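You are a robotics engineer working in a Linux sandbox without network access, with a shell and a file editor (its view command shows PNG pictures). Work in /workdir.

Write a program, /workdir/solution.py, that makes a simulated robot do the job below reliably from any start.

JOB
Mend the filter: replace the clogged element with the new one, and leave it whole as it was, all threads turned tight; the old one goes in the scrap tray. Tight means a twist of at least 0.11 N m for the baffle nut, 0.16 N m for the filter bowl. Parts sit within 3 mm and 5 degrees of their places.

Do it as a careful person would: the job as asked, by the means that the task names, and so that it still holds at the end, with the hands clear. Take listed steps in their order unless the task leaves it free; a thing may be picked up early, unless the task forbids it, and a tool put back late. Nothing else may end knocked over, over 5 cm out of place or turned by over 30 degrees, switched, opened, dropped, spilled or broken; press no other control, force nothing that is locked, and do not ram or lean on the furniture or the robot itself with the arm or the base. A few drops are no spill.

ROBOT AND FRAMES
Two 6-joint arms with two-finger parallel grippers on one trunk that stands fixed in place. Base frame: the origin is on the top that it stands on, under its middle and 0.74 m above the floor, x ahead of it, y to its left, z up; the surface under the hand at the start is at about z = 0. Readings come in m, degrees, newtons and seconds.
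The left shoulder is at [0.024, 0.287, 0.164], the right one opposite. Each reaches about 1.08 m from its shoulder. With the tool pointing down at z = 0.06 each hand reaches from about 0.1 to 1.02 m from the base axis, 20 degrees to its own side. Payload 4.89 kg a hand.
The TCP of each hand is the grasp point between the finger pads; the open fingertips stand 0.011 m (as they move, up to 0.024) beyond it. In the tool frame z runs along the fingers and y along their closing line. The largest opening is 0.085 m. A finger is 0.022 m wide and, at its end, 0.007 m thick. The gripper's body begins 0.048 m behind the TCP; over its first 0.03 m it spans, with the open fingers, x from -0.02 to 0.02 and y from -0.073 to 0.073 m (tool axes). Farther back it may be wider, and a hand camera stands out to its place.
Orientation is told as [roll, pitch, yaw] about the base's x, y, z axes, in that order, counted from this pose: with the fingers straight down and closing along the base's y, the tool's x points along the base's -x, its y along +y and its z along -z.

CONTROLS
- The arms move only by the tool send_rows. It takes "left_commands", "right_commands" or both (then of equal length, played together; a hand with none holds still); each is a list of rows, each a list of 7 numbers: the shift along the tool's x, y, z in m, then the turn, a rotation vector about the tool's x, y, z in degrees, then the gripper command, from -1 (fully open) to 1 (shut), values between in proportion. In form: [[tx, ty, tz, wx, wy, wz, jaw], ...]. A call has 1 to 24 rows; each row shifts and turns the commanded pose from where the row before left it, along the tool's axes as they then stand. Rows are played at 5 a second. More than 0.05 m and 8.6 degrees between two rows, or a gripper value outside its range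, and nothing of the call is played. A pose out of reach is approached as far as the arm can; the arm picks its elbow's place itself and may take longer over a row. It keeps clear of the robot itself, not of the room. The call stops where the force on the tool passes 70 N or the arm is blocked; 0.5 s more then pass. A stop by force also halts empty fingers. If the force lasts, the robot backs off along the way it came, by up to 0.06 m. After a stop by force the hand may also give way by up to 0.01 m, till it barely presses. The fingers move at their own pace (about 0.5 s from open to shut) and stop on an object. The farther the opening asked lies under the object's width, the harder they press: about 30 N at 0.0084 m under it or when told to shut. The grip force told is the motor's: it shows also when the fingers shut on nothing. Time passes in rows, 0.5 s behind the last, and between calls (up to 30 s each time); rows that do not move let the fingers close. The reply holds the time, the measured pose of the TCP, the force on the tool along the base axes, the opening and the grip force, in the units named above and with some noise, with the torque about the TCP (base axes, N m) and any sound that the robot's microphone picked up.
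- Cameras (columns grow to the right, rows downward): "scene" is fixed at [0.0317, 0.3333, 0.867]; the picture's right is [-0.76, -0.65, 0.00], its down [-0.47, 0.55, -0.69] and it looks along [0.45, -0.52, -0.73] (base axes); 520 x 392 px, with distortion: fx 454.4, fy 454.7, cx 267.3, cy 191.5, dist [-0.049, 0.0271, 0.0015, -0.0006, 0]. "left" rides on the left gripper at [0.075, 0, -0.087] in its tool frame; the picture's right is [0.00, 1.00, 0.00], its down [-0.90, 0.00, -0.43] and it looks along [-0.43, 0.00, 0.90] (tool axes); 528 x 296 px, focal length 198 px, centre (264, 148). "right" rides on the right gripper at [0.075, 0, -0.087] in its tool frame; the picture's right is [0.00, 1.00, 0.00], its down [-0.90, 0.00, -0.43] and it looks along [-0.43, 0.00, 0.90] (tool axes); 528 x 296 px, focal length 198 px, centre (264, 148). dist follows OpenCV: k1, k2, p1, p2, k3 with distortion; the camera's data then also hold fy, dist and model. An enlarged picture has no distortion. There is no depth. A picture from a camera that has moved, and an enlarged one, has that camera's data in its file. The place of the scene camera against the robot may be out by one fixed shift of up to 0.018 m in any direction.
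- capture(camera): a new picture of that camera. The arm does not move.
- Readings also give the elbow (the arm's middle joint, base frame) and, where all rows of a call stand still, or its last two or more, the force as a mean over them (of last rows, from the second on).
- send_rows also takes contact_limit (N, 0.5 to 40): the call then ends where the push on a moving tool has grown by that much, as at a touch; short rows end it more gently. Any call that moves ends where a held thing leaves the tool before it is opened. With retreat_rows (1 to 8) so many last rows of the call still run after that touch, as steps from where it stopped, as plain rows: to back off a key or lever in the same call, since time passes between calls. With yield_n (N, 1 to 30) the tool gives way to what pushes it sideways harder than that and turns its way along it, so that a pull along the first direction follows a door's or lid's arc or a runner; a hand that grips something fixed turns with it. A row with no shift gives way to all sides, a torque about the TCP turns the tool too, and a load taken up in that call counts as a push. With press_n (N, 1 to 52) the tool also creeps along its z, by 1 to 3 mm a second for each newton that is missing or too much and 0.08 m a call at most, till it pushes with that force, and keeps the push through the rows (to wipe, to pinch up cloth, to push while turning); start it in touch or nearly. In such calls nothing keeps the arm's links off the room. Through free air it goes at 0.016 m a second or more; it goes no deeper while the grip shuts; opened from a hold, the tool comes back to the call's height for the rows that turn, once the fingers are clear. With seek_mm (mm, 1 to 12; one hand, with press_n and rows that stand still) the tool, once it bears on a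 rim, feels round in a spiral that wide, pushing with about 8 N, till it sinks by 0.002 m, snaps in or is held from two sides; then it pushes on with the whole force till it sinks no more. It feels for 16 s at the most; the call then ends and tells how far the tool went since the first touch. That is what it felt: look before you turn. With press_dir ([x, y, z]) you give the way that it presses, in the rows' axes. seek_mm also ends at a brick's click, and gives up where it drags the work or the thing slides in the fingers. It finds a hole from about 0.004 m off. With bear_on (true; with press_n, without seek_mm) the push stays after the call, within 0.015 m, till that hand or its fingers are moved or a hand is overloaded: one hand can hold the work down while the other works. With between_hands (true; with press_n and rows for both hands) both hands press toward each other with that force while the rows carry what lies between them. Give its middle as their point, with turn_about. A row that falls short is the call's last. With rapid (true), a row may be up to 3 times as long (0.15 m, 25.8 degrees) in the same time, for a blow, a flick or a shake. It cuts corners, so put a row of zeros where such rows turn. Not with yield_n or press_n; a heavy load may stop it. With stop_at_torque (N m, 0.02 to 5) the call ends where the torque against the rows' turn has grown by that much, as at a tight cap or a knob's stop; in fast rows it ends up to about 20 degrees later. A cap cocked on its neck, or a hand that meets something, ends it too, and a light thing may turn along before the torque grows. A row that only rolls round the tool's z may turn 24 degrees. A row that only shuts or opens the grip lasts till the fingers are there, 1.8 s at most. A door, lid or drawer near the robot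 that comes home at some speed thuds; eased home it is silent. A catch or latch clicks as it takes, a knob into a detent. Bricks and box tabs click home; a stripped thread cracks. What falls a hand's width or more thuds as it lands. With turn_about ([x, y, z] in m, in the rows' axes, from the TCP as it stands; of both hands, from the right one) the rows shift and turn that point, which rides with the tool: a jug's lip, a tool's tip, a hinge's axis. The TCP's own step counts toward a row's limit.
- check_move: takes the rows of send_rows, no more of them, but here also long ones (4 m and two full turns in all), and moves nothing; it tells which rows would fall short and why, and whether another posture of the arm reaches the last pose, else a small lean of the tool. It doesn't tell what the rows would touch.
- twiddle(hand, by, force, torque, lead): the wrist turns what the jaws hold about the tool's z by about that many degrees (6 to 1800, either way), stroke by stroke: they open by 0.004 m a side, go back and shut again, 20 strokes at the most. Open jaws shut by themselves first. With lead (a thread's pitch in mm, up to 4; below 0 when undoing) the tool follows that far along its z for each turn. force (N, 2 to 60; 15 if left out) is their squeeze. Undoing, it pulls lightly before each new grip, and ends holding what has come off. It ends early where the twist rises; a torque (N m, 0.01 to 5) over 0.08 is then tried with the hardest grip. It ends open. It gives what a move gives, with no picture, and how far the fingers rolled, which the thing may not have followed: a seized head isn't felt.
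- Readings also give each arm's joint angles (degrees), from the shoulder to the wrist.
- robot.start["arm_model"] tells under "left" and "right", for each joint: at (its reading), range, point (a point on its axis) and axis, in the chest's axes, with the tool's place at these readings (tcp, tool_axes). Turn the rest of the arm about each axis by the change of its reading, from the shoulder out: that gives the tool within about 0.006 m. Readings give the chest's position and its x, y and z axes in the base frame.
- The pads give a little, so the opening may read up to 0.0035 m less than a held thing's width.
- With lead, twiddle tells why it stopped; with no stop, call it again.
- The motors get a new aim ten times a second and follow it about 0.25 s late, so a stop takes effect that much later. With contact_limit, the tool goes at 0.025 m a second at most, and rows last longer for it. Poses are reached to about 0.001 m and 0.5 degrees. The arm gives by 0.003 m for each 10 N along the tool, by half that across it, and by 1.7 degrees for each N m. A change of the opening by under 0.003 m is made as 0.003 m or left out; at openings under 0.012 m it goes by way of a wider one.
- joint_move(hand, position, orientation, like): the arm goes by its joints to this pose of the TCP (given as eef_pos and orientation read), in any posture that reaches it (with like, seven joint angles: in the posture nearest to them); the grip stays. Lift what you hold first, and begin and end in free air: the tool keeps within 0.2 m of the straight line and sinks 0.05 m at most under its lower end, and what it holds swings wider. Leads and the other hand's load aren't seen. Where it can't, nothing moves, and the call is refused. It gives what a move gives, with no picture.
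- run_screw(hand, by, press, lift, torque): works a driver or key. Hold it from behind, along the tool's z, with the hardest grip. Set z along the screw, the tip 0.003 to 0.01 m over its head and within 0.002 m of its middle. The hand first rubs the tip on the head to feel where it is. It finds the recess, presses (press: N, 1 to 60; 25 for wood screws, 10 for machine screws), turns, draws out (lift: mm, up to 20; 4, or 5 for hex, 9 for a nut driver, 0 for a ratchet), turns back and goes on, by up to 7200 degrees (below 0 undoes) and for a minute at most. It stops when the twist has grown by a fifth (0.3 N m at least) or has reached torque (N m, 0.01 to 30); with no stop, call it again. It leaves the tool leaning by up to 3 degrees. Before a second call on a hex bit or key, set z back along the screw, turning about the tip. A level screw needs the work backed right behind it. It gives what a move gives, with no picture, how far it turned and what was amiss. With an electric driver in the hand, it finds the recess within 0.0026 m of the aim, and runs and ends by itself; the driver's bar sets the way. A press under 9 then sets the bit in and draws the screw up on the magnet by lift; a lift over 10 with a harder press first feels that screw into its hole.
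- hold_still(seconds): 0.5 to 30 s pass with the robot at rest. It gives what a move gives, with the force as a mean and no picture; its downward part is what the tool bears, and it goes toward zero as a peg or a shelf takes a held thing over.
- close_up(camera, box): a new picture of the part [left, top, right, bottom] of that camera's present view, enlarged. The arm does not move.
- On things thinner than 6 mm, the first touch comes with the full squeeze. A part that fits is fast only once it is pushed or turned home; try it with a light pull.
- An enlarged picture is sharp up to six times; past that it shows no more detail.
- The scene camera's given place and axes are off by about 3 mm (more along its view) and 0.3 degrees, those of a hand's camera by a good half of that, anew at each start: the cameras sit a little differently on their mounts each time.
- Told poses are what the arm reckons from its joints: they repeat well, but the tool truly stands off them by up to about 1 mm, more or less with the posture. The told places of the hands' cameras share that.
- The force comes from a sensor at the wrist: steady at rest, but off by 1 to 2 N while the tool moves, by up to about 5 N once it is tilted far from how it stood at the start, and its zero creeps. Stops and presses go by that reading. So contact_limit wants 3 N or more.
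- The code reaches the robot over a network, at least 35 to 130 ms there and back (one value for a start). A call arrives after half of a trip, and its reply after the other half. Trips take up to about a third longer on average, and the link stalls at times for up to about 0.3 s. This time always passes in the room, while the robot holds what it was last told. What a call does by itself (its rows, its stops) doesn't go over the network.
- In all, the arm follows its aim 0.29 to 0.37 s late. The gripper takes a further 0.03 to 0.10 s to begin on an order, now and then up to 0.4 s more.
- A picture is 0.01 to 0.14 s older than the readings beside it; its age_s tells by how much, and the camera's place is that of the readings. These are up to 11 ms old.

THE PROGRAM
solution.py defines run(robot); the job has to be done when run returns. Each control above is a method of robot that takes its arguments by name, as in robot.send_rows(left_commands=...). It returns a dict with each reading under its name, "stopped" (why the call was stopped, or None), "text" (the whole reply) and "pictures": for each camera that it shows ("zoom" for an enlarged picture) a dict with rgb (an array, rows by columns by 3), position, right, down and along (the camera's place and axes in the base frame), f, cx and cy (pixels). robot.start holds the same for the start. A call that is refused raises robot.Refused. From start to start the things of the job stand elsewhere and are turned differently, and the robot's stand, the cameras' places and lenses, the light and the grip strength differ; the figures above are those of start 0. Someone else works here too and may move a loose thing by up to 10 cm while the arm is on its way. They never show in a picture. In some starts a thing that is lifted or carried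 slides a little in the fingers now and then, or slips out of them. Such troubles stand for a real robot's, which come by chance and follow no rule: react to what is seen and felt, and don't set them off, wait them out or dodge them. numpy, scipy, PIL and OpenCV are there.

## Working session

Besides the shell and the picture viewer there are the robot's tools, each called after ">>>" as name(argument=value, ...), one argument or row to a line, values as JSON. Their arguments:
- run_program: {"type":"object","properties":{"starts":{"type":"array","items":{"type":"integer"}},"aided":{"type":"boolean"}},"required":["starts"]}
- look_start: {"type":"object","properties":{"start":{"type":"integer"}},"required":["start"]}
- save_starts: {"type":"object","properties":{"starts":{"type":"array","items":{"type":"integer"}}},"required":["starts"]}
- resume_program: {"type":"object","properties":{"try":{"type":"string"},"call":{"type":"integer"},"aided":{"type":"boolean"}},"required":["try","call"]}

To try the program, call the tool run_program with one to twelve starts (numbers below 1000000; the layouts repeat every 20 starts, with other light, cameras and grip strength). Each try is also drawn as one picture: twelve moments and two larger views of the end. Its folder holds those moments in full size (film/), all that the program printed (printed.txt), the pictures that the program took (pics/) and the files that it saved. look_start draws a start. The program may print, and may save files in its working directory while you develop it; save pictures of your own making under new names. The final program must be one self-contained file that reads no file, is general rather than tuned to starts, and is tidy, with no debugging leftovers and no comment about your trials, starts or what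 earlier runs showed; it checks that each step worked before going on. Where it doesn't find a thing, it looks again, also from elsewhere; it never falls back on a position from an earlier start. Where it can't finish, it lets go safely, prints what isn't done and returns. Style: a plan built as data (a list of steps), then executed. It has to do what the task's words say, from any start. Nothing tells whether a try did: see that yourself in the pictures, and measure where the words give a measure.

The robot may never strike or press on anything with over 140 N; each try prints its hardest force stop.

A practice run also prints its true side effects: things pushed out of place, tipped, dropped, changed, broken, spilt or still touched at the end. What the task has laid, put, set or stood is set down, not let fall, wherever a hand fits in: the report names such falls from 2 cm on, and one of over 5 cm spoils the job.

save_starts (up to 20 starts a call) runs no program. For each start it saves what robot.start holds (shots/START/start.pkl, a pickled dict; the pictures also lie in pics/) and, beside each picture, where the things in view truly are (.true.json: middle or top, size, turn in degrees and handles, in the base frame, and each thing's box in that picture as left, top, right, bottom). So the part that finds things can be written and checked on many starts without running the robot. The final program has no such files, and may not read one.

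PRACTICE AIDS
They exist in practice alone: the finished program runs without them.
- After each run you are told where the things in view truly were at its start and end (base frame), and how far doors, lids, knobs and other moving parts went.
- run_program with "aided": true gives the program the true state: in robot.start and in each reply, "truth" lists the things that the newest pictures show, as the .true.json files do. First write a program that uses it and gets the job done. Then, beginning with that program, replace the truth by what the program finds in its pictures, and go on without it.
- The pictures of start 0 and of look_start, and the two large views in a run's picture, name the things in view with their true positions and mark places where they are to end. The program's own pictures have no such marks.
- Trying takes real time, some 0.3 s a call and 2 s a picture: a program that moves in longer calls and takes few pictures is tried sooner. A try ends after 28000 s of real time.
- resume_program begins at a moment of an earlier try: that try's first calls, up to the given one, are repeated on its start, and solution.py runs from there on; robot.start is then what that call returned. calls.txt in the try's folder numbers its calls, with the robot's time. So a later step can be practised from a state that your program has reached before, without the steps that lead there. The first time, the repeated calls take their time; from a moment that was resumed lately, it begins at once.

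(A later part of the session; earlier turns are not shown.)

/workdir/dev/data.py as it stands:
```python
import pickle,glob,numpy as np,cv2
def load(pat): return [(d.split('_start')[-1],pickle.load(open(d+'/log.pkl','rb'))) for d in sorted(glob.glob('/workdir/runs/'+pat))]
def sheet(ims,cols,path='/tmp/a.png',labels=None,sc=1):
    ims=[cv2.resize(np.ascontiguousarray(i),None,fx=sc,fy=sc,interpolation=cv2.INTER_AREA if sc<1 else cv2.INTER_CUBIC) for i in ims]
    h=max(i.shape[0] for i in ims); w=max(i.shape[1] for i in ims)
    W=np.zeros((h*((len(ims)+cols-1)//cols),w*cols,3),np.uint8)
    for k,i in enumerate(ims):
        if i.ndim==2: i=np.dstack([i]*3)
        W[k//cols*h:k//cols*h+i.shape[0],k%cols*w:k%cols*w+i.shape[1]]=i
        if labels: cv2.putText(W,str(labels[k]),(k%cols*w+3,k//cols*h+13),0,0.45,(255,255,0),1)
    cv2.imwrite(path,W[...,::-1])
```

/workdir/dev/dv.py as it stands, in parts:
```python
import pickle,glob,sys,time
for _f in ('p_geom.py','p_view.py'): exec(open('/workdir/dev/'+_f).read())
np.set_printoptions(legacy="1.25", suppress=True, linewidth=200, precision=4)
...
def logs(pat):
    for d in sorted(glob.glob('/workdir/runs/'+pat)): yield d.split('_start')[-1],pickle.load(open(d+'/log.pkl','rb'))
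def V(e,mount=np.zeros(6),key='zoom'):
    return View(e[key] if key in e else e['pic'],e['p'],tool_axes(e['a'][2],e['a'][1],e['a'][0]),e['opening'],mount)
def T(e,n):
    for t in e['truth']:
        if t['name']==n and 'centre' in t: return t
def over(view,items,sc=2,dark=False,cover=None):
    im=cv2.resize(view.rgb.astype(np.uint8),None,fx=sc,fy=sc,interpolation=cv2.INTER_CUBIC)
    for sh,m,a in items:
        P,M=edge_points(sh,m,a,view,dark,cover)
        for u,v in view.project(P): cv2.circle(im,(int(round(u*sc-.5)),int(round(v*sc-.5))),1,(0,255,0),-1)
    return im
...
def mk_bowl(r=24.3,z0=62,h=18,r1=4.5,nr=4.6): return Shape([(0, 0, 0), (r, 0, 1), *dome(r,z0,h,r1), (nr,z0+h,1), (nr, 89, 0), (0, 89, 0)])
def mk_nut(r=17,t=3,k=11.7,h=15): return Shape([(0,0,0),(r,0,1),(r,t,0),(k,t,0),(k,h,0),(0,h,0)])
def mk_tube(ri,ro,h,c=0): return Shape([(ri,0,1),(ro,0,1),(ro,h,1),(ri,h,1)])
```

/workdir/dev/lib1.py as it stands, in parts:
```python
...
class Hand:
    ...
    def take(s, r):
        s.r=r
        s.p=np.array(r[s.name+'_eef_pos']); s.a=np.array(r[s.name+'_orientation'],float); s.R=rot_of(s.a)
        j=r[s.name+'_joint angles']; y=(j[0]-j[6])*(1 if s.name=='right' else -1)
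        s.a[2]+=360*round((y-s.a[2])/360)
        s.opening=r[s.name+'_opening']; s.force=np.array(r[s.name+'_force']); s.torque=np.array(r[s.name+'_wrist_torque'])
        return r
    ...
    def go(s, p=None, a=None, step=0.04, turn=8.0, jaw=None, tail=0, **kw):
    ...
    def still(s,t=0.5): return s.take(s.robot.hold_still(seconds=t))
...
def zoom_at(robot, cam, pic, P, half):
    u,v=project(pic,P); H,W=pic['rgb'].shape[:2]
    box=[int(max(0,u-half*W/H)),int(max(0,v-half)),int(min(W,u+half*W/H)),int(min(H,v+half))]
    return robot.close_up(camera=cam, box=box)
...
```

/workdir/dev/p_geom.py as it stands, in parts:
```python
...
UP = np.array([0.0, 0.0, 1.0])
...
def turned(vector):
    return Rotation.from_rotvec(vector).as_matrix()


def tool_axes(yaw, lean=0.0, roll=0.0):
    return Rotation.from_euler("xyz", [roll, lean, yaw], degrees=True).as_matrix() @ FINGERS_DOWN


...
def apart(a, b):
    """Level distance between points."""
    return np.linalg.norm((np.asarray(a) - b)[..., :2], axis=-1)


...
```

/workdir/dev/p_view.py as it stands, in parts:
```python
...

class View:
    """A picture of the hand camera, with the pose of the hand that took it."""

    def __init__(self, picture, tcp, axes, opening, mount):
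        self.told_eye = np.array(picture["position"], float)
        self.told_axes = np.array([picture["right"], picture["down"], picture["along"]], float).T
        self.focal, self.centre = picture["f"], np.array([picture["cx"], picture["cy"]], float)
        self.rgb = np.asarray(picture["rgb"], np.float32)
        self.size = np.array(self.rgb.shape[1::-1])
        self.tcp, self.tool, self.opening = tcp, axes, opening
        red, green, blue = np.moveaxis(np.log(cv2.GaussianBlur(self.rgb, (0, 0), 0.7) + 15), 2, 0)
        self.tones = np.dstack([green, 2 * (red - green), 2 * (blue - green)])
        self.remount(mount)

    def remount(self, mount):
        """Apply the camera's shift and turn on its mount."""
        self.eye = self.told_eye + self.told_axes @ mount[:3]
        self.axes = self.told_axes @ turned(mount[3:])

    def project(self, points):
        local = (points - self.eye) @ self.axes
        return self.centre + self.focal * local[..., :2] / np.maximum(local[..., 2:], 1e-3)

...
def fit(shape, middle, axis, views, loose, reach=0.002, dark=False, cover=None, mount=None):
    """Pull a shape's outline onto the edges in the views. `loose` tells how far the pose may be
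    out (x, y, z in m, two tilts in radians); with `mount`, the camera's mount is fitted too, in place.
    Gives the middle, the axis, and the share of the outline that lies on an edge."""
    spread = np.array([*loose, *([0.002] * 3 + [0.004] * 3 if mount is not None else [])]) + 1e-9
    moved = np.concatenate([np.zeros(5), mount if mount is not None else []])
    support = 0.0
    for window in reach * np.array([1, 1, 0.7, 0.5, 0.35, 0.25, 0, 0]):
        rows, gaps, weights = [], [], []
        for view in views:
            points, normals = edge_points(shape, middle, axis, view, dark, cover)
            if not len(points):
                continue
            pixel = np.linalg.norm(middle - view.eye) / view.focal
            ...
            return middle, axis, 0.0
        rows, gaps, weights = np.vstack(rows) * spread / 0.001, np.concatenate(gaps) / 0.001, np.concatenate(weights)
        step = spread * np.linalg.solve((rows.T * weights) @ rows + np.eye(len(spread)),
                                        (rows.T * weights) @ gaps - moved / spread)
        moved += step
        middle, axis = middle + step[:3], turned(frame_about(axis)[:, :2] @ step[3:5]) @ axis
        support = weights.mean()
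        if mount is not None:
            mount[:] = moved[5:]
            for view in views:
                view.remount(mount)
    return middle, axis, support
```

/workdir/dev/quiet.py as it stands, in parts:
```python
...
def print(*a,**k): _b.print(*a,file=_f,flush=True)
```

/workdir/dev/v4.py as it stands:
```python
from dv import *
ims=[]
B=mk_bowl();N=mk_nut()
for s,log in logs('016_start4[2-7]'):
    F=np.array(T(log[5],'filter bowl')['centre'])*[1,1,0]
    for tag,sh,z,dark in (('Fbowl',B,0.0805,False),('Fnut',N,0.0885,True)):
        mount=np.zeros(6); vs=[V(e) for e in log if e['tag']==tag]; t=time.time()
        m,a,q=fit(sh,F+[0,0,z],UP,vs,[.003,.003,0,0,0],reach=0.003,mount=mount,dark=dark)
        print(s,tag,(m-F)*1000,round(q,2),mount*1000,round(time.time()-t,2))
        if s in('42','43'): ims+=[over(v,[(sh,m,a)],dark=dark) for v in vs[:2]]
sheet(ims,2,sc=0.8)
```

View /tmp/a.png

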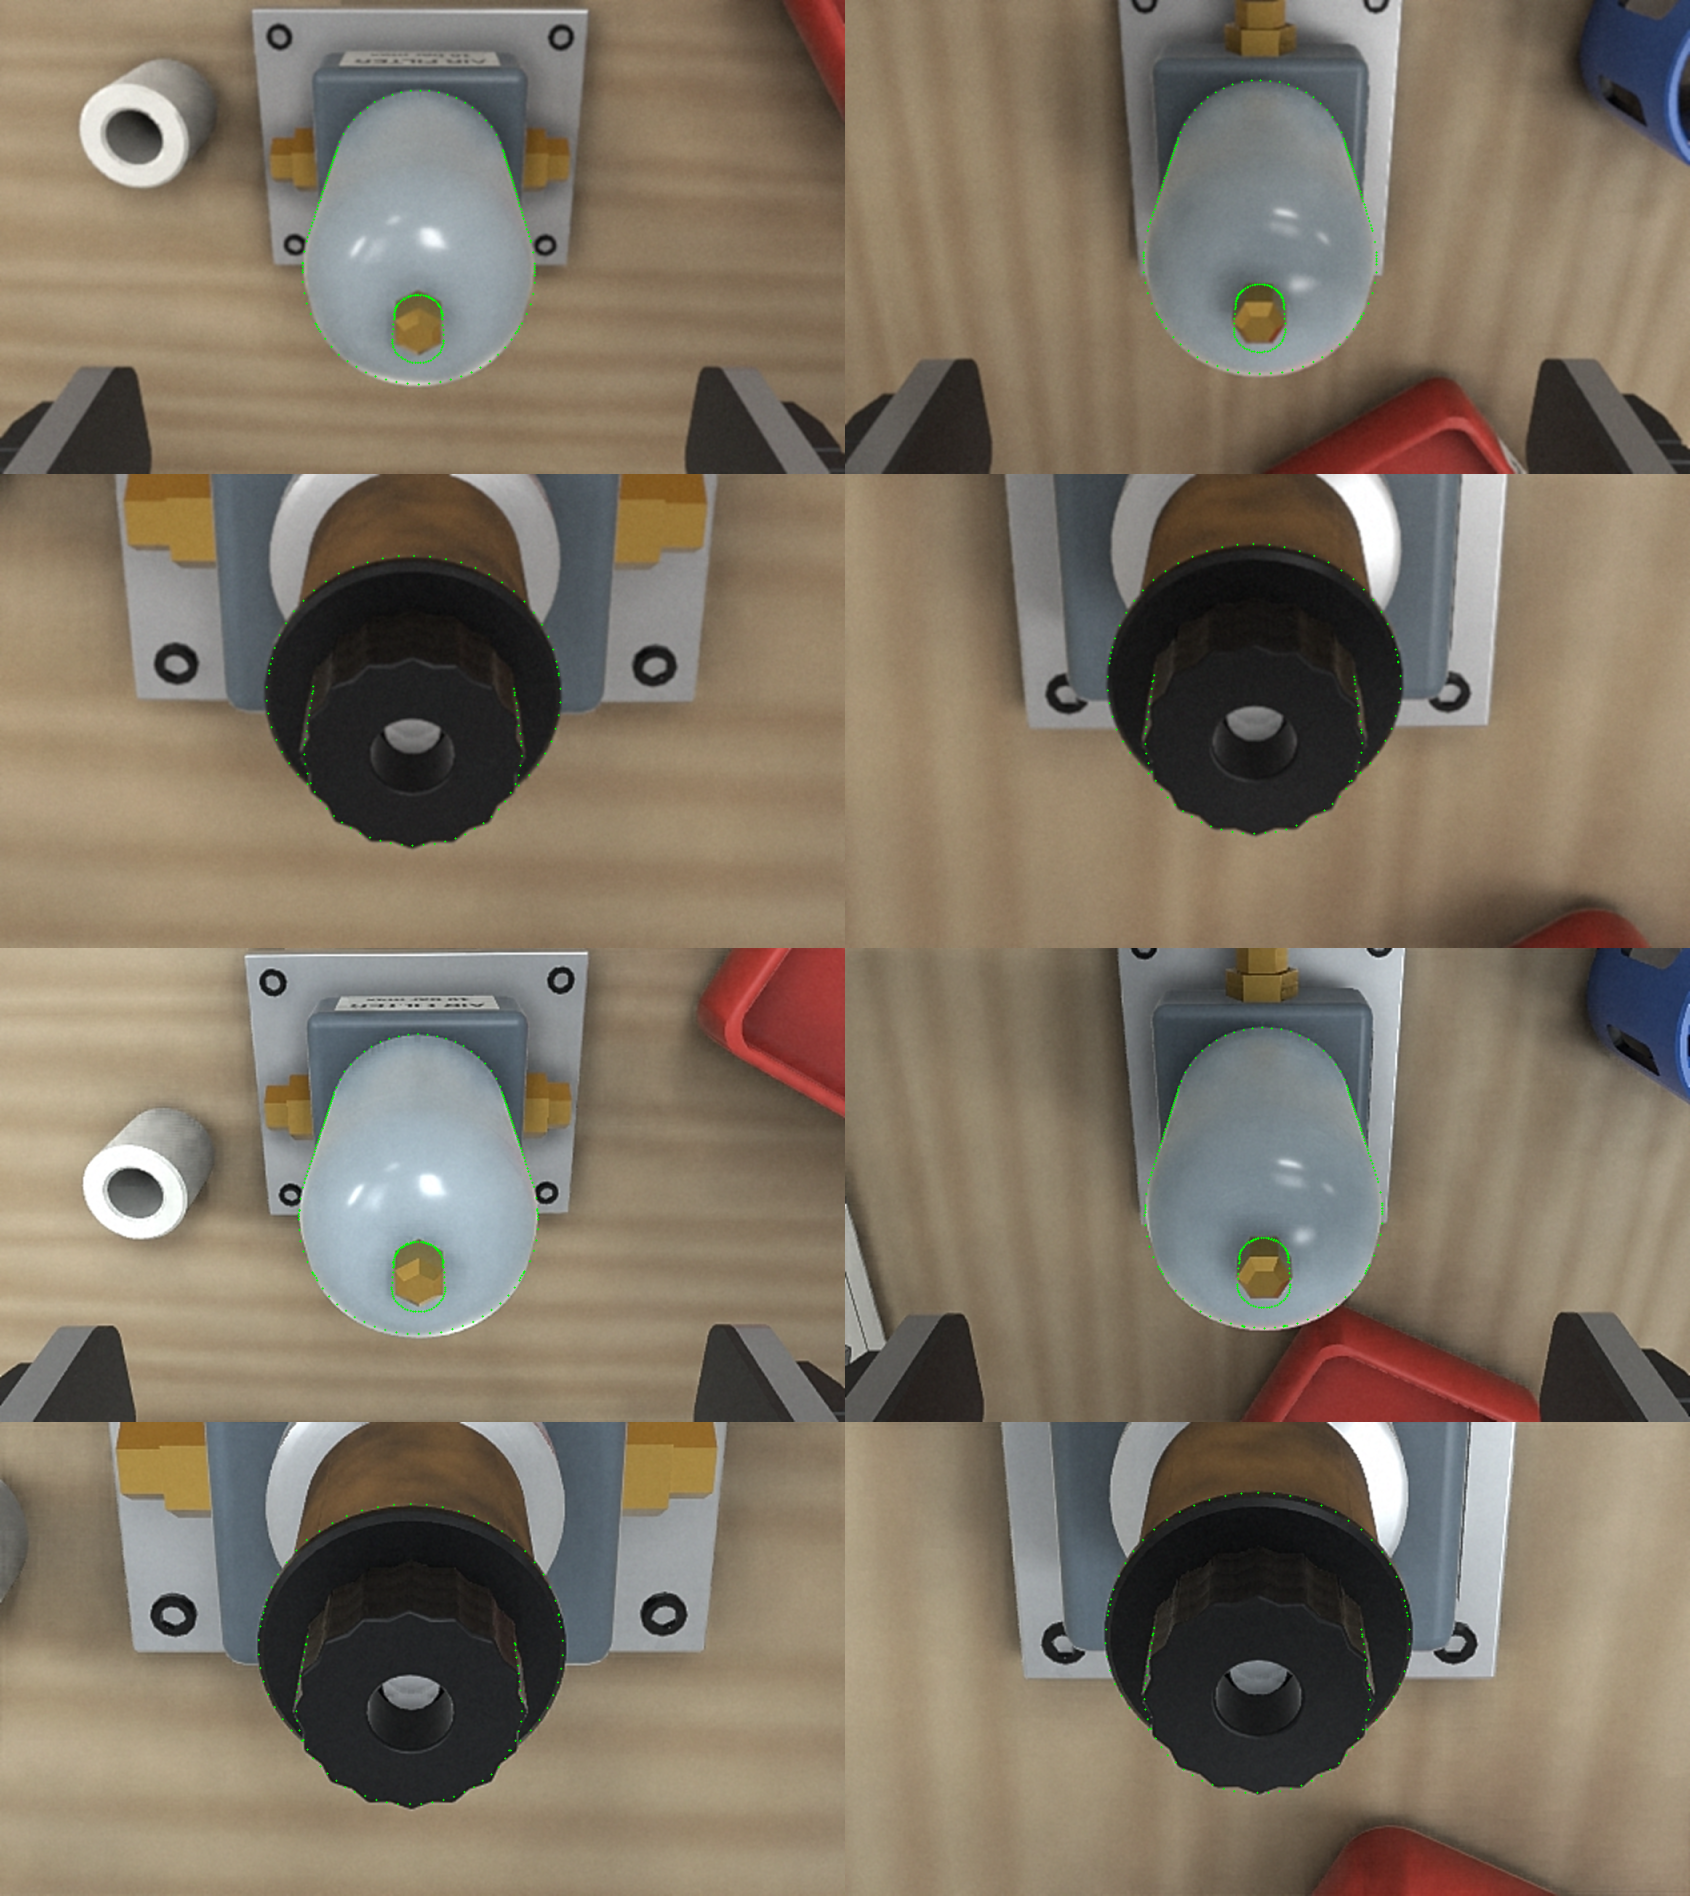

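```bash
cd /workdir/dev; cat > v5.py <<'E'
from dv import *
B=mk_bowl();N=mk_nut();E=mk_tube(8.5,15,36);G=mk_tube(25,28.4,58)
SH={'filter bowl':B,'baffle nut':N,'new element':E,'clogged element':E,'bowl guard':G}
for s,log in logs('016_start*'):
    F=np.array(T(log[5],'filter bowl')['centre'])*[1,1,0]
    mount=np.zeros(6); vs=[V(e) for e in log if e['tag']=='Fnut']
    if not vs: continue
    m,a,q=fit(N,F+[0,0,0.0885],UP,vs,[.003,.003,0,0,0],reach=0.003,mount=mount,dark=True)
    rel=[];ih=[]
    for e in log:
        if e['tag'] in('lift','carry','low') and abs(e['a'][2])<2 and T(e,e['name']) and e['name'] in('baffle nut','bowl guard','new element','clogged element'):
            c=np.array(T(e,e['name'])['centre']); v=V(e,mount)
            m2,a2,q2=fit(SH[e['name']],c,UP,[v],[.003,.003,.003,.02,.02],dark=e['name']=='baffle nut')
            if apart(c,F)<.01: rel.append(c-e['p']); ih.append(m2-e['p'])
    print(s,'axis err',(m-F)[:2]*1000,'truth-told y',round(np.mean(rel,0)[1]*1000,2),'seen y',round(np.mean(ih,0)[1]*1000,2),'truth-seen',(np.mean(rel,0)-np.mean(ih,0))*1000,len(rel))
E
python3 v5.py
```

```text
42 axis err [ 1.3337 -0.8681] truth-told y 0.29 seen y -0.68 truth-seen [-0.908   0.9724 -0.4722] 8
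43 axis err [ 0.6978 -0.9407] truth-told y 0.09 seen y -0.71 truth-seen [-0.2245  0.7971 -0.5303] 8
44 axis err [1.1813 0.5041] truth-told y 0.02 seen y 0.59 truth-seen [-1.2412 -0.5648 -0.5109] 8
45 axis err [ 0.5825 -1.3555] truth-told y -0.04 seen y -1.09 truth-seen [-0.2149  1.0479 -0.5161] 8
46 axis err [ 0.6604 -1.1458] truth-told y 0.01 seen y -0.89 truth-seen [-0.3514  0.9057 -0.4227] 8
47 axis err [-0.3743 -0.9031] truth-told y -0.29 seen y -1.22 truth-seen [ 0.5686  0.9321 -0.4509] 8
48 axis err [1.0031 0.5803] truth-told y -0.05 seen y 0.24 truth-seen [-0.9619 -0.2914 -0.0461] 8
49 axis err [ 0.0985 -0.2338] truth-told y 0.05 seen y 0.14 truth-seen [ 0.5446 -0.0901 -0.3296] 8
50 axis err [-0.5906  1.166 ] truth-told y -0.16 seen y 0.91 truth-seen [ 0.4178 -1.0733 -0.0015] 8
52 axis err [-0.965   0.7678] truth-told y 0.01 seen y 0.47 truth-seen [ 1.063  -0.4578 -0.1349] 8
53 axis err [-0.3019 -0.9496] truth-told y 0.2 seen y -0.63 truth-seen [0.0726 0.8267 0.1619] 8
```

```bash
cd /workdir/dev; cat > v6.py <<'E'
from dv import *
for s,log in logs('016_start4[25]'):
    for e in log:
        if e['tag'] in('Fnut','s0','s3','off'):
            v=V(e); print(s,e['tag'],e['a'],(v.eye-v.tcp)@v.tool*1000,np.degrees(Rotation.from_matrix(v.tool.T@v.axes).as_euler('xyz')))
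E
python3 v6.py
```

```text
42 s0 [-0.1 -0.1 -0.1] [ 74.1486  -0.281  -86.7292] [-25.5273   0.0189  89.9155]
42 s3 [-0.2 -0.1 -0.1] [ 74.0474  -0.7336 -87.1273] [-25.4585   0.0503  89.8767]
42 off [-0.1 -0.1 36.2] [ 74.6611  -1.2856 -86.4283] [-25.4513  -0.0127  89.9075]
42 Fnut [-0.3  0.4  0. ] [ 73.9091  -0.7555 -86.9834] [-25.5508  -0.0725  89.8626]
42 Fnut [ 0.1  0.6 89.8] [ 75.8124  -0.8096 -87.0124] [-25.5222   0.0216  89.9576]
42 Fnut [  0.3  -0.1 179.7] [ 76.15     0.5557 -86.9313] [-25.4979   0.0324  89.9145]
42 Fnut [ -0.3  -0.7 -90.1] [ 74.3439   1.0122 -87.1213] [-25.4684   0.0241  89.8982]
42 off [  0.2   0.2 190.4] [ 75.9799   0.6696 -86.6335] [-25.494    0.043   89.9262]
45 s0 [-0.2  0.  -0.1] [ 74.8988  -1.0337 -86.7969] [-25.6198  -0.0153  89.9467]
45 s3 [-0.2  0.  -0.1] [ 74.5987  -1.1332 -86.7966] [-25.5762  -0.0222  89.9291]
45 off [ -0.3   0.2 189.8] [ 75.3747   1.4509 -86.8462] [-25.4025   0.0644  90.0141]
45 Fnut [ 0.1 -0.1 -0.3] [ 74.4446  -0.7387 -87.0315] [-25.5655  -0.1036  89.9625]
45 Fnut [ 0.1 -0.1 89.9] [ 76.1479  -0.2816 -86.8337] [-25.458   -0.1253  90.0147]
45 Fnut [ -0.1   0.  180.1] [ 75.598    1.0804 -86.802 ] [-25.4093  -0.0207  90.0039]
45 Fnut [ -0.1   0.1 -90.2] [ 74.3527  -0.0106 -86.8705] [-25.5608   0.1407  89.899 ]
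45 off [  0.1  -0.1 189. ] [ 75.3026   1.2691 -86.9295] [-25.361   -0.0074  89.9235]
```

```bash
cd /workdir/dev; cat > v6.py <<'E'
from dv import *
for s in range(8):
    r=pickle.load(open(f'/workdir/shots/{s}/start.pkl','rb'))
    pic=r['pictures']['right']; a=r['right_orientation']; R=tool_axes(a[2],a[1],a[0])
    print(s,a,(pic['position']-r['right_eef_pos'])@R*1000,np.degrees(Rotation.from_matrix(R.T@np.array([pic['right'],pic['down'],pic['along']]).T).as_euler('xyz')))
print(r.keys())
E
python3 v6.py; cat > e14.py <<'E'
def run(robot):
    h=Hand(robot,'right'); l=Hand(robot,'left')
    l.go([l.p[0],l.p[1],0.42],0); l.go([0.45,0.47,0.42],0)
    h.go([h.p[0],h.p[1],0.38],0); h.go([0.33,-0.05,0.2],0)
    for y in (0,90,180,-90):
        h.go(None,y,tail=2); r=h.take(robot.close_up(camera='right',box=[200,100,300,160])); pic=r['pictures']['zoom']
        print(h.a,(pic['position']-h.p)@h.R*1000,pic['f'],pic['cx'],pic['cy'],pic['rgb'].shape)
    print(r.keys())
    r=robot.check_move(right_commands=[[0,0,0.05,0,0,0,-1]]); print(r)
    r=robot.check_move(right_commands=[[0,0,0.05,0,0,0,-1],[0,0,-1.5,0,0,0,-1]]); print(r)
    r=robot.send_rows(right_commands=[[0,0,0,0,0,24,-1]]*2); print({k:v for k,v in r.items() if k!='text'})
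E
cat lib1.py e14.py > ../solution.py
```

```text
0 [-0.1, 0.0, -0.1] [ 74.2997  -0.3808 -86.5995] [-25.3967   0.0094  90.0166]
1 [-0.1, 0.1, 0.0] [ 74.6519   0.9482 -86.9716] [-25.4991   0.0464  89.9523]
2 [0.0, 0.0, 0.1] [ 74.3994   0.4299 -86.9   ] [-25.5939  -0.0252  89.9075]
3 [0.0, 0.1, 0.0] [ 74.6519   0.9    -86.9698] [-25.5478   0.0731  90.0047]
4 [0.0, 0.0, 0.0] [ 74.2  -0.1 -86.8] [-25.5119   0.0426  89.9234]
5 [0.0, 0.0, -0.1] [ 75.6015   0.7681 -87.    ] [-25.4914   0.0953  89.9874]
6 [0.0, 0.0, -0.1] [ 74.9022   1.1693 -86.9   ] [-25.4119  -0.0241  89.8847]
7 [0.0, 0.0, 0.1] [ 75.8001   0.0323 -87.    ] [-25.4606  -0.0145  90.0513]
dict_keys(['stopped', 'text', 't', 'left_eef_pos', 'left_orientation', 'left_force', 'left_wrist_torque', 'left_opening', 'left_grasp_force', 'left_joint angles', 'left_elbow', 'right_eef_pos', 'right_orientation', 'right_force', 'right_wrist_torque', 'right_opening', 'right_grasp_force', 'right_joint angles', 'right_elbow', 'chest position', 'chest axes', 'pictures', 'arm_model'])
```

>>> run_program(
  starts=[42],
)

```text
start 42: the program crashed; ended at 8 s after 6 calls; force stops 0; side effects: none; picture: runs/017_start42/film.png
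truly, at the start (base frame, m): new element middle [0.337, -0.08, 0.018], turned 45.0 degrees; filter bowl middle [0.348, 0.0, 0.081], turned -90.0 degrees; bowl guard middle [0.348, 0.0, 0.065], turned -90.0 degrees; scrap tray top [0.281, 0.171, 0.004], turned -54.0 degrees; filter leaflet middle [0.606, 0.007, 0.133], turned -97.0 degrees; pallet leaflet middle [0.627, -0.45, 0.133], turned -90.0 degrees; pallet plate middle [0.318, -0.25, 0.022], turned -86.0 degrees
truly, at the end (base frame, m): new element middle [0.337, -0.08, 0.018], turned 45.0 degrees; filter bowl middle [0.348, 0.0, 0.081], turned -90.0 degrees; bowl guard middle [0.348, 0.0, 0.065], turned -90.0 degrees; scrap tray top [0.281, 0.171, 0.004], turned -54.0 degrees; pallet plate middle [0.318, -0.25, 0.022], turned -86.0 degrees; scrap tray middle [0.281, 0.171, 0.015], turned -54.0 degrees; filter leaflet middle [0.606, 0.007, 0.133], turned -97.0 degrees; pallet foot middle [0.248, -0.41, 0.021], turned -90.0 degrees
Traceback (most recent call last):
  File "solution.py", line 75, in run
    h.go(None,y,tail=2); r=h.take(robot.close_up(camera='right',box=[200,100,300,160])); pic=r['pictures']['zoom']
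                           ~~~~~~^^^^^^^^^^^^^^^^^^^^^^^^^^^^^^^^^^^^^^^^^^^^^^^^^^^^^^
  File "solution.py", line 16, in take
    s.p=np.array(r[s.name+'_eef_pos']); s.a=np.array(r[s.name+'_orientation'],float); s.R=rot_of(s.a)
                 ~^^^^^^^^^^^^^^^^^^^
KeyError: 'right_eef_pos'
```

```bash
cd /workdir/dev; python3 - <<'E'
s=open('p_view.py').read()
a=s.index('    def __init__(self, picture'); b=s.index('        self.focal')
s=s[:a]+'''    def __init__(self, picture, tcp, axes, opening, mount):
'''+s[b:]
a=s.index('        self.remount(mount)'); b=s.index('    def project')
s=s[:a]+'''        self.mount = mount

    @property
    def eye(self):
        return self.tcp + self.tool @ self.mount.place

    @property
    def axes(self):
        return self.tool @ self.mount.axes

'''+s[b:]
s=s.replace('''class View:''','''class Mount:
    """Where the camera sits in the tool frame: as told, and as corrected by a fit."""

    def __init__(self, place, axes):
        self.told_place, self.told_axes = place, axes
        self.correct(np.zeros(6))

    def correct(self, error):
        self.error = error.copy()
        self.place = self.told_place + self.told_axes @ error[:3]
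        self.axes = self.told_axes @ turned(error[3:])


class View:''')
s=s.replace("moved = np.concatenate([np.zeros(5), mount if mount is not None else []])","moved = np.concatenate([np.zeros(5), mount.error if mount else []])")
s=s.replace("""            mount[:] = moved[5:]
            for view in views:
                view.remount(mount)
""","""            mount.correct(moved[5:])
""").replace("mount is not None","mount")
open('p_view.py','w').write(s)
s=open('dv.py').read()
s=s.replace("def V(e,mount=np.zeros(6),key='zoom'):","""def M0():
    c,n=np.cos(np.radians(25.5)),np.sin(np.radians(25.5))
    return Mount(np.array([0.075,0,-0.087]),np.array([[0,1,0],[-c,0,-n],[-n,0,c]]).T)
def V(e,mount=None,key='zoom'):
    mount=mount or M0()""")
open('dv.py','w').write(s)
E
sed -i 's/mount=np.zeros(6); vs=\[V(e)/mount=M0(); vs=[V(e,mount)/; s/mount\*1000/mount.error*1000/' v4.py v5.py; python3 v5.py; python3 v4.py
```

```text
42 axis err [ 0.2686 -0.174 ] truth-told y 0.29 seen y -0.0 truth-seen [-0.0422  0.2912 -0.8096] 8
43 axis err [0.0817 0.0334] truth-told y 0.09 seen y -0.02 truth-seen [ 0.3412  0.1065 -0.4744] 8
44 axis err [ 0.1879 -0.0463] truth-told y 0.02 seen y -0.06 truth-seen [-0.1126  0.0806 -0.4661] 8
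45 axis err [-0.0621 -0.3335] truth-told y -0.04 seen y -0.11 truth-seen [ 0.3763  0.074  -0.46  ] 8
46 axis err [ 0.0333 -0.3017] truth-told y 0.01 seen y -0.02 truth-seen [ 0.2709  0.0369 -0.275 ] 8
47 axis err [0.1457 0.3794] truth-told y -0.29 seen y -0.05 truth-seen [ 0.363  -0.2377 -0.3531] 8
48 axis err [0.1505 0.1204] truth-told y -0.05 seen y -0.14 truth-seen [-0.2401  0.0928  0.1292] 8
49 axis err [ 0.6328 -0.4758] truth-told y 0.05 seen y 0.01 truth-seen [-0.0236  0.0403 -0.6632] 8
50 axis err [-0.3796  0.1751] truth-told y -0.16 seen y -0.09 truth-seen [ 0.4136 -0.0701 -0.1131] 8
52 axis err [0.0541 0.0834] truth-told y 0.01 seen y -0.03 truth-seen [ 0.1498  0.0385 -0.26  ] 8
53 axis err [-0.1638 -0.3878] truth-told y 0.2 seen y -0.06 truth-seen [-0.0972  0.2643  0.1505] 8
42 Fbowl [ 0.2298 -0.1197 80.5   ] 0.52 [ 0.6002  1.2218  2.4558 -0.5878 -0.0436 -0.2118] 0.09
42 Fnut [ 0.2686 -0.174  88.5   ] 0.64 [ 0.6218  1.4893 -2.8968 -1.2623  0.2953 -0.0686] 0.05
43 Fbowl [-0.1681 -0.2658 80.5   ] 0.52 [ 0.5789  0.5375  7.0917 -0.3184  0.3216 -0.0421] 0.1
43 Fnut [ 0.0817  0.0334 88.5   ] 0.69 [ 0.6109  0.6662  2.092  -0.5164  0.4291  0.0024] 0.06
44 Fbowl [ 0.3426  0.0444 80.5   ] 0.55 [-0.2036  0.5148  2.7867  0.0009 -0.2624 -0.0454] 0.09
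44 Fnut [ 0.1879 -0.0463 88.5   ] 0.68 [-0.3312  0.5313 -1.9198 -0.6495 -0.1153  0.0511] 0.06
45 Fbowl [ 0.0192 -0.1316 80.5   ] 0.53 [ 0.0118  1.2027  3.7847 -0.4172 -1.0083 -0.4206] 0.1
45 Fnut [-0.0621 -0.3335 88.5   ] 0.68 [-0.0613  1.0971 -0.3236 -0.8917 -0.2056 -0.0763] 0.05
46 Fbowl [ 0.0319 -0.2415 80.5   ] 0.51 [ 0.6793 -0.0268  3.2367  1.853  -0.4147 -0.413 ] 0.09
46 Fnut [ 0.0333 -0.3017 88.5   ] 0.66 [ 0.6511 -0.2778 -1.5091 -0.0896  0.391  -0.0218] 0.05
47 Fbowl [ 0.2172  0.0725 80.5   ] 0.54 [ 0.954  -0.2398  4.5229  0.3799 -0.2592 -0.4097] 0.09
47 Fnut [ 0.1457  0.3794 88.5   ] 0.67 [ 0.9147 -0.3432  0.1643 -0.0036  0.3853 -0.1195] 0.05
```

```bash
cd /workdir/dev; cat > e15.py <<'E'
def run(robot):
    h=Hand(robot,'right'); log=[]
    def snap(tag,P,half):
        h.still(0.5); r=robot.capture(camera='right'); pic=r['pictures']['right']
        log.append(dict(tag=tag,pic=pic,truth=r['truth'],p=h.p,a=h.a,opening=h.opening,zoom=zoom_at(robot,'right',pic,P,half)['pictures']['zoom']))
    F=np.array([0.348,0,0])
    h.go(F+[0,0,0.2],0)
    h.go(F+[-0.04,0,0.16],[0,-45,0]); h.go(F+[-0.05,0,0.105],[0,-55,0]); snap('side',F+[0,0,0.08],70); snap('side',F+[0,0,0.11],35)
    pickle.dump(log,open('log.pkl','wb'))
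E
cat lib1.py e15.py > ../solution.py; grep -n -m3 -B6 twiddle ../runs/016_start43/calls.txt | cut -c1-120 | head -12; sed -n 55,85p ../runs/016_start52/calls.txt | cut -c1-100
```

```text
85-85 81.1 s send_rows
86-86 82.0 s send_rows
87-87 85.9 s send_rows
88-88 87.9 s send_rows
89-89 87.9 s capture
90-90 88.0 s close_up
91:91 151.7 s twiddle
92:92 185.1 s twiddle
--
143-143 233.8 s close_up
144-144 234.7 s send_rows
145-145 236.6 s send_rows
55 53.6 s close_up
56 54.8 s send_rows
57 56.3 s send_rows
58 57.2 s send_rows
59 58.1 s send_rows
60 58.2 s capture
61 58.3 s close_up
62 59.8 s send_rows
63 59.9 s capture
64 59.9 s close_up
65 63.1 s send_rows
66 63.1 s capture
67 63.2 s close_up
68 66.3 s send_rows
69 66.5 s capture
70 66.6 s close_up
71 72.1 s send_rows
72 74.8 s send_rows
73 74.9 s capture
74 75.0 s close_up
75 78.2 s send_rows
76 79.1 s send_rows
77 80.0 s send_rows
78 80.1 s capture
79 80.2 s close_up
80 81.3 s send_rows
81 82.2 s send_rows
82 83.2 s send_rows
83 83.2 s capture
84 83.3 s close_up
85 84.2 s send_rows
```

>>> resume_program(
  try="runs/016_start52",
  call=61,
  aided=true,
)

```text
start 52: the program ran to its end; ended at 65 s after 9 calls; force stops 0; side effects: none; picture: runs/018_start52/film.png
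truly, at the start (base frame, m): new element middle [0.235, -0.091, 0.018], turned 55.0 degrees; filter bowl middle [0.348, 0.0, 0.081], turned -90.0 degrees; bowl guard middle [0.348, 0.0, 0.065], turned -90.0 degrees; scrap tray top [0.259, 0.171, 0.004], turned -102.0 degrees; filter leaflet middle [0.577, 0.103, 0.133], turned -89.0 degrees; pallet leaflet middle [0.627, -0.45, 0.133], turned -90.0 degrees; pallet plate middle [0.318, -0.25, 0.022], turned -86.0 degrees
truly, at the end (base frame, m): new element middle [0.235, -0.091, 0.018], turned 55.0 degrees; filter bowl middle [0.348, 0.0, 0.081], turned -90.0 degrees; bowl guard middle [0.22, 0.02, 0.029], turned -90.0 degrees; scrap tray middle [0.259, 0.171, 0.015], turned -102.0 degrees; pallet plate middle [0.318, -0.25, 0.022], turned -86.0 degrees; filter leaflet middle [0.577, 0.103, 0.133], turned -89.0 degrees
```

```bash
cd /workdir/dev; ls -d ../runs/01[89]*; cat > v6.py <<'E'
from dv import *
for s,log in logs('018_start52'):
    B=mk_bowl(); ims=[]
    for e in log:
        v=V(e); m,a,q=fit(B,np.array([.348,0,.0805]),UP,[v],[.003,.003,.003,0,0]); print(m,q)
        ims.append(over(v,[(B,m,a)],sc=3))
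    sheet(ims,1)
E
python3 v6.py
```

```text
../runs/018_start52
[0.3471 0.0001 0.081 ] 0.5200705915357643
[0.3472 0.0003 0.081 ] 0.44272535680507763
```

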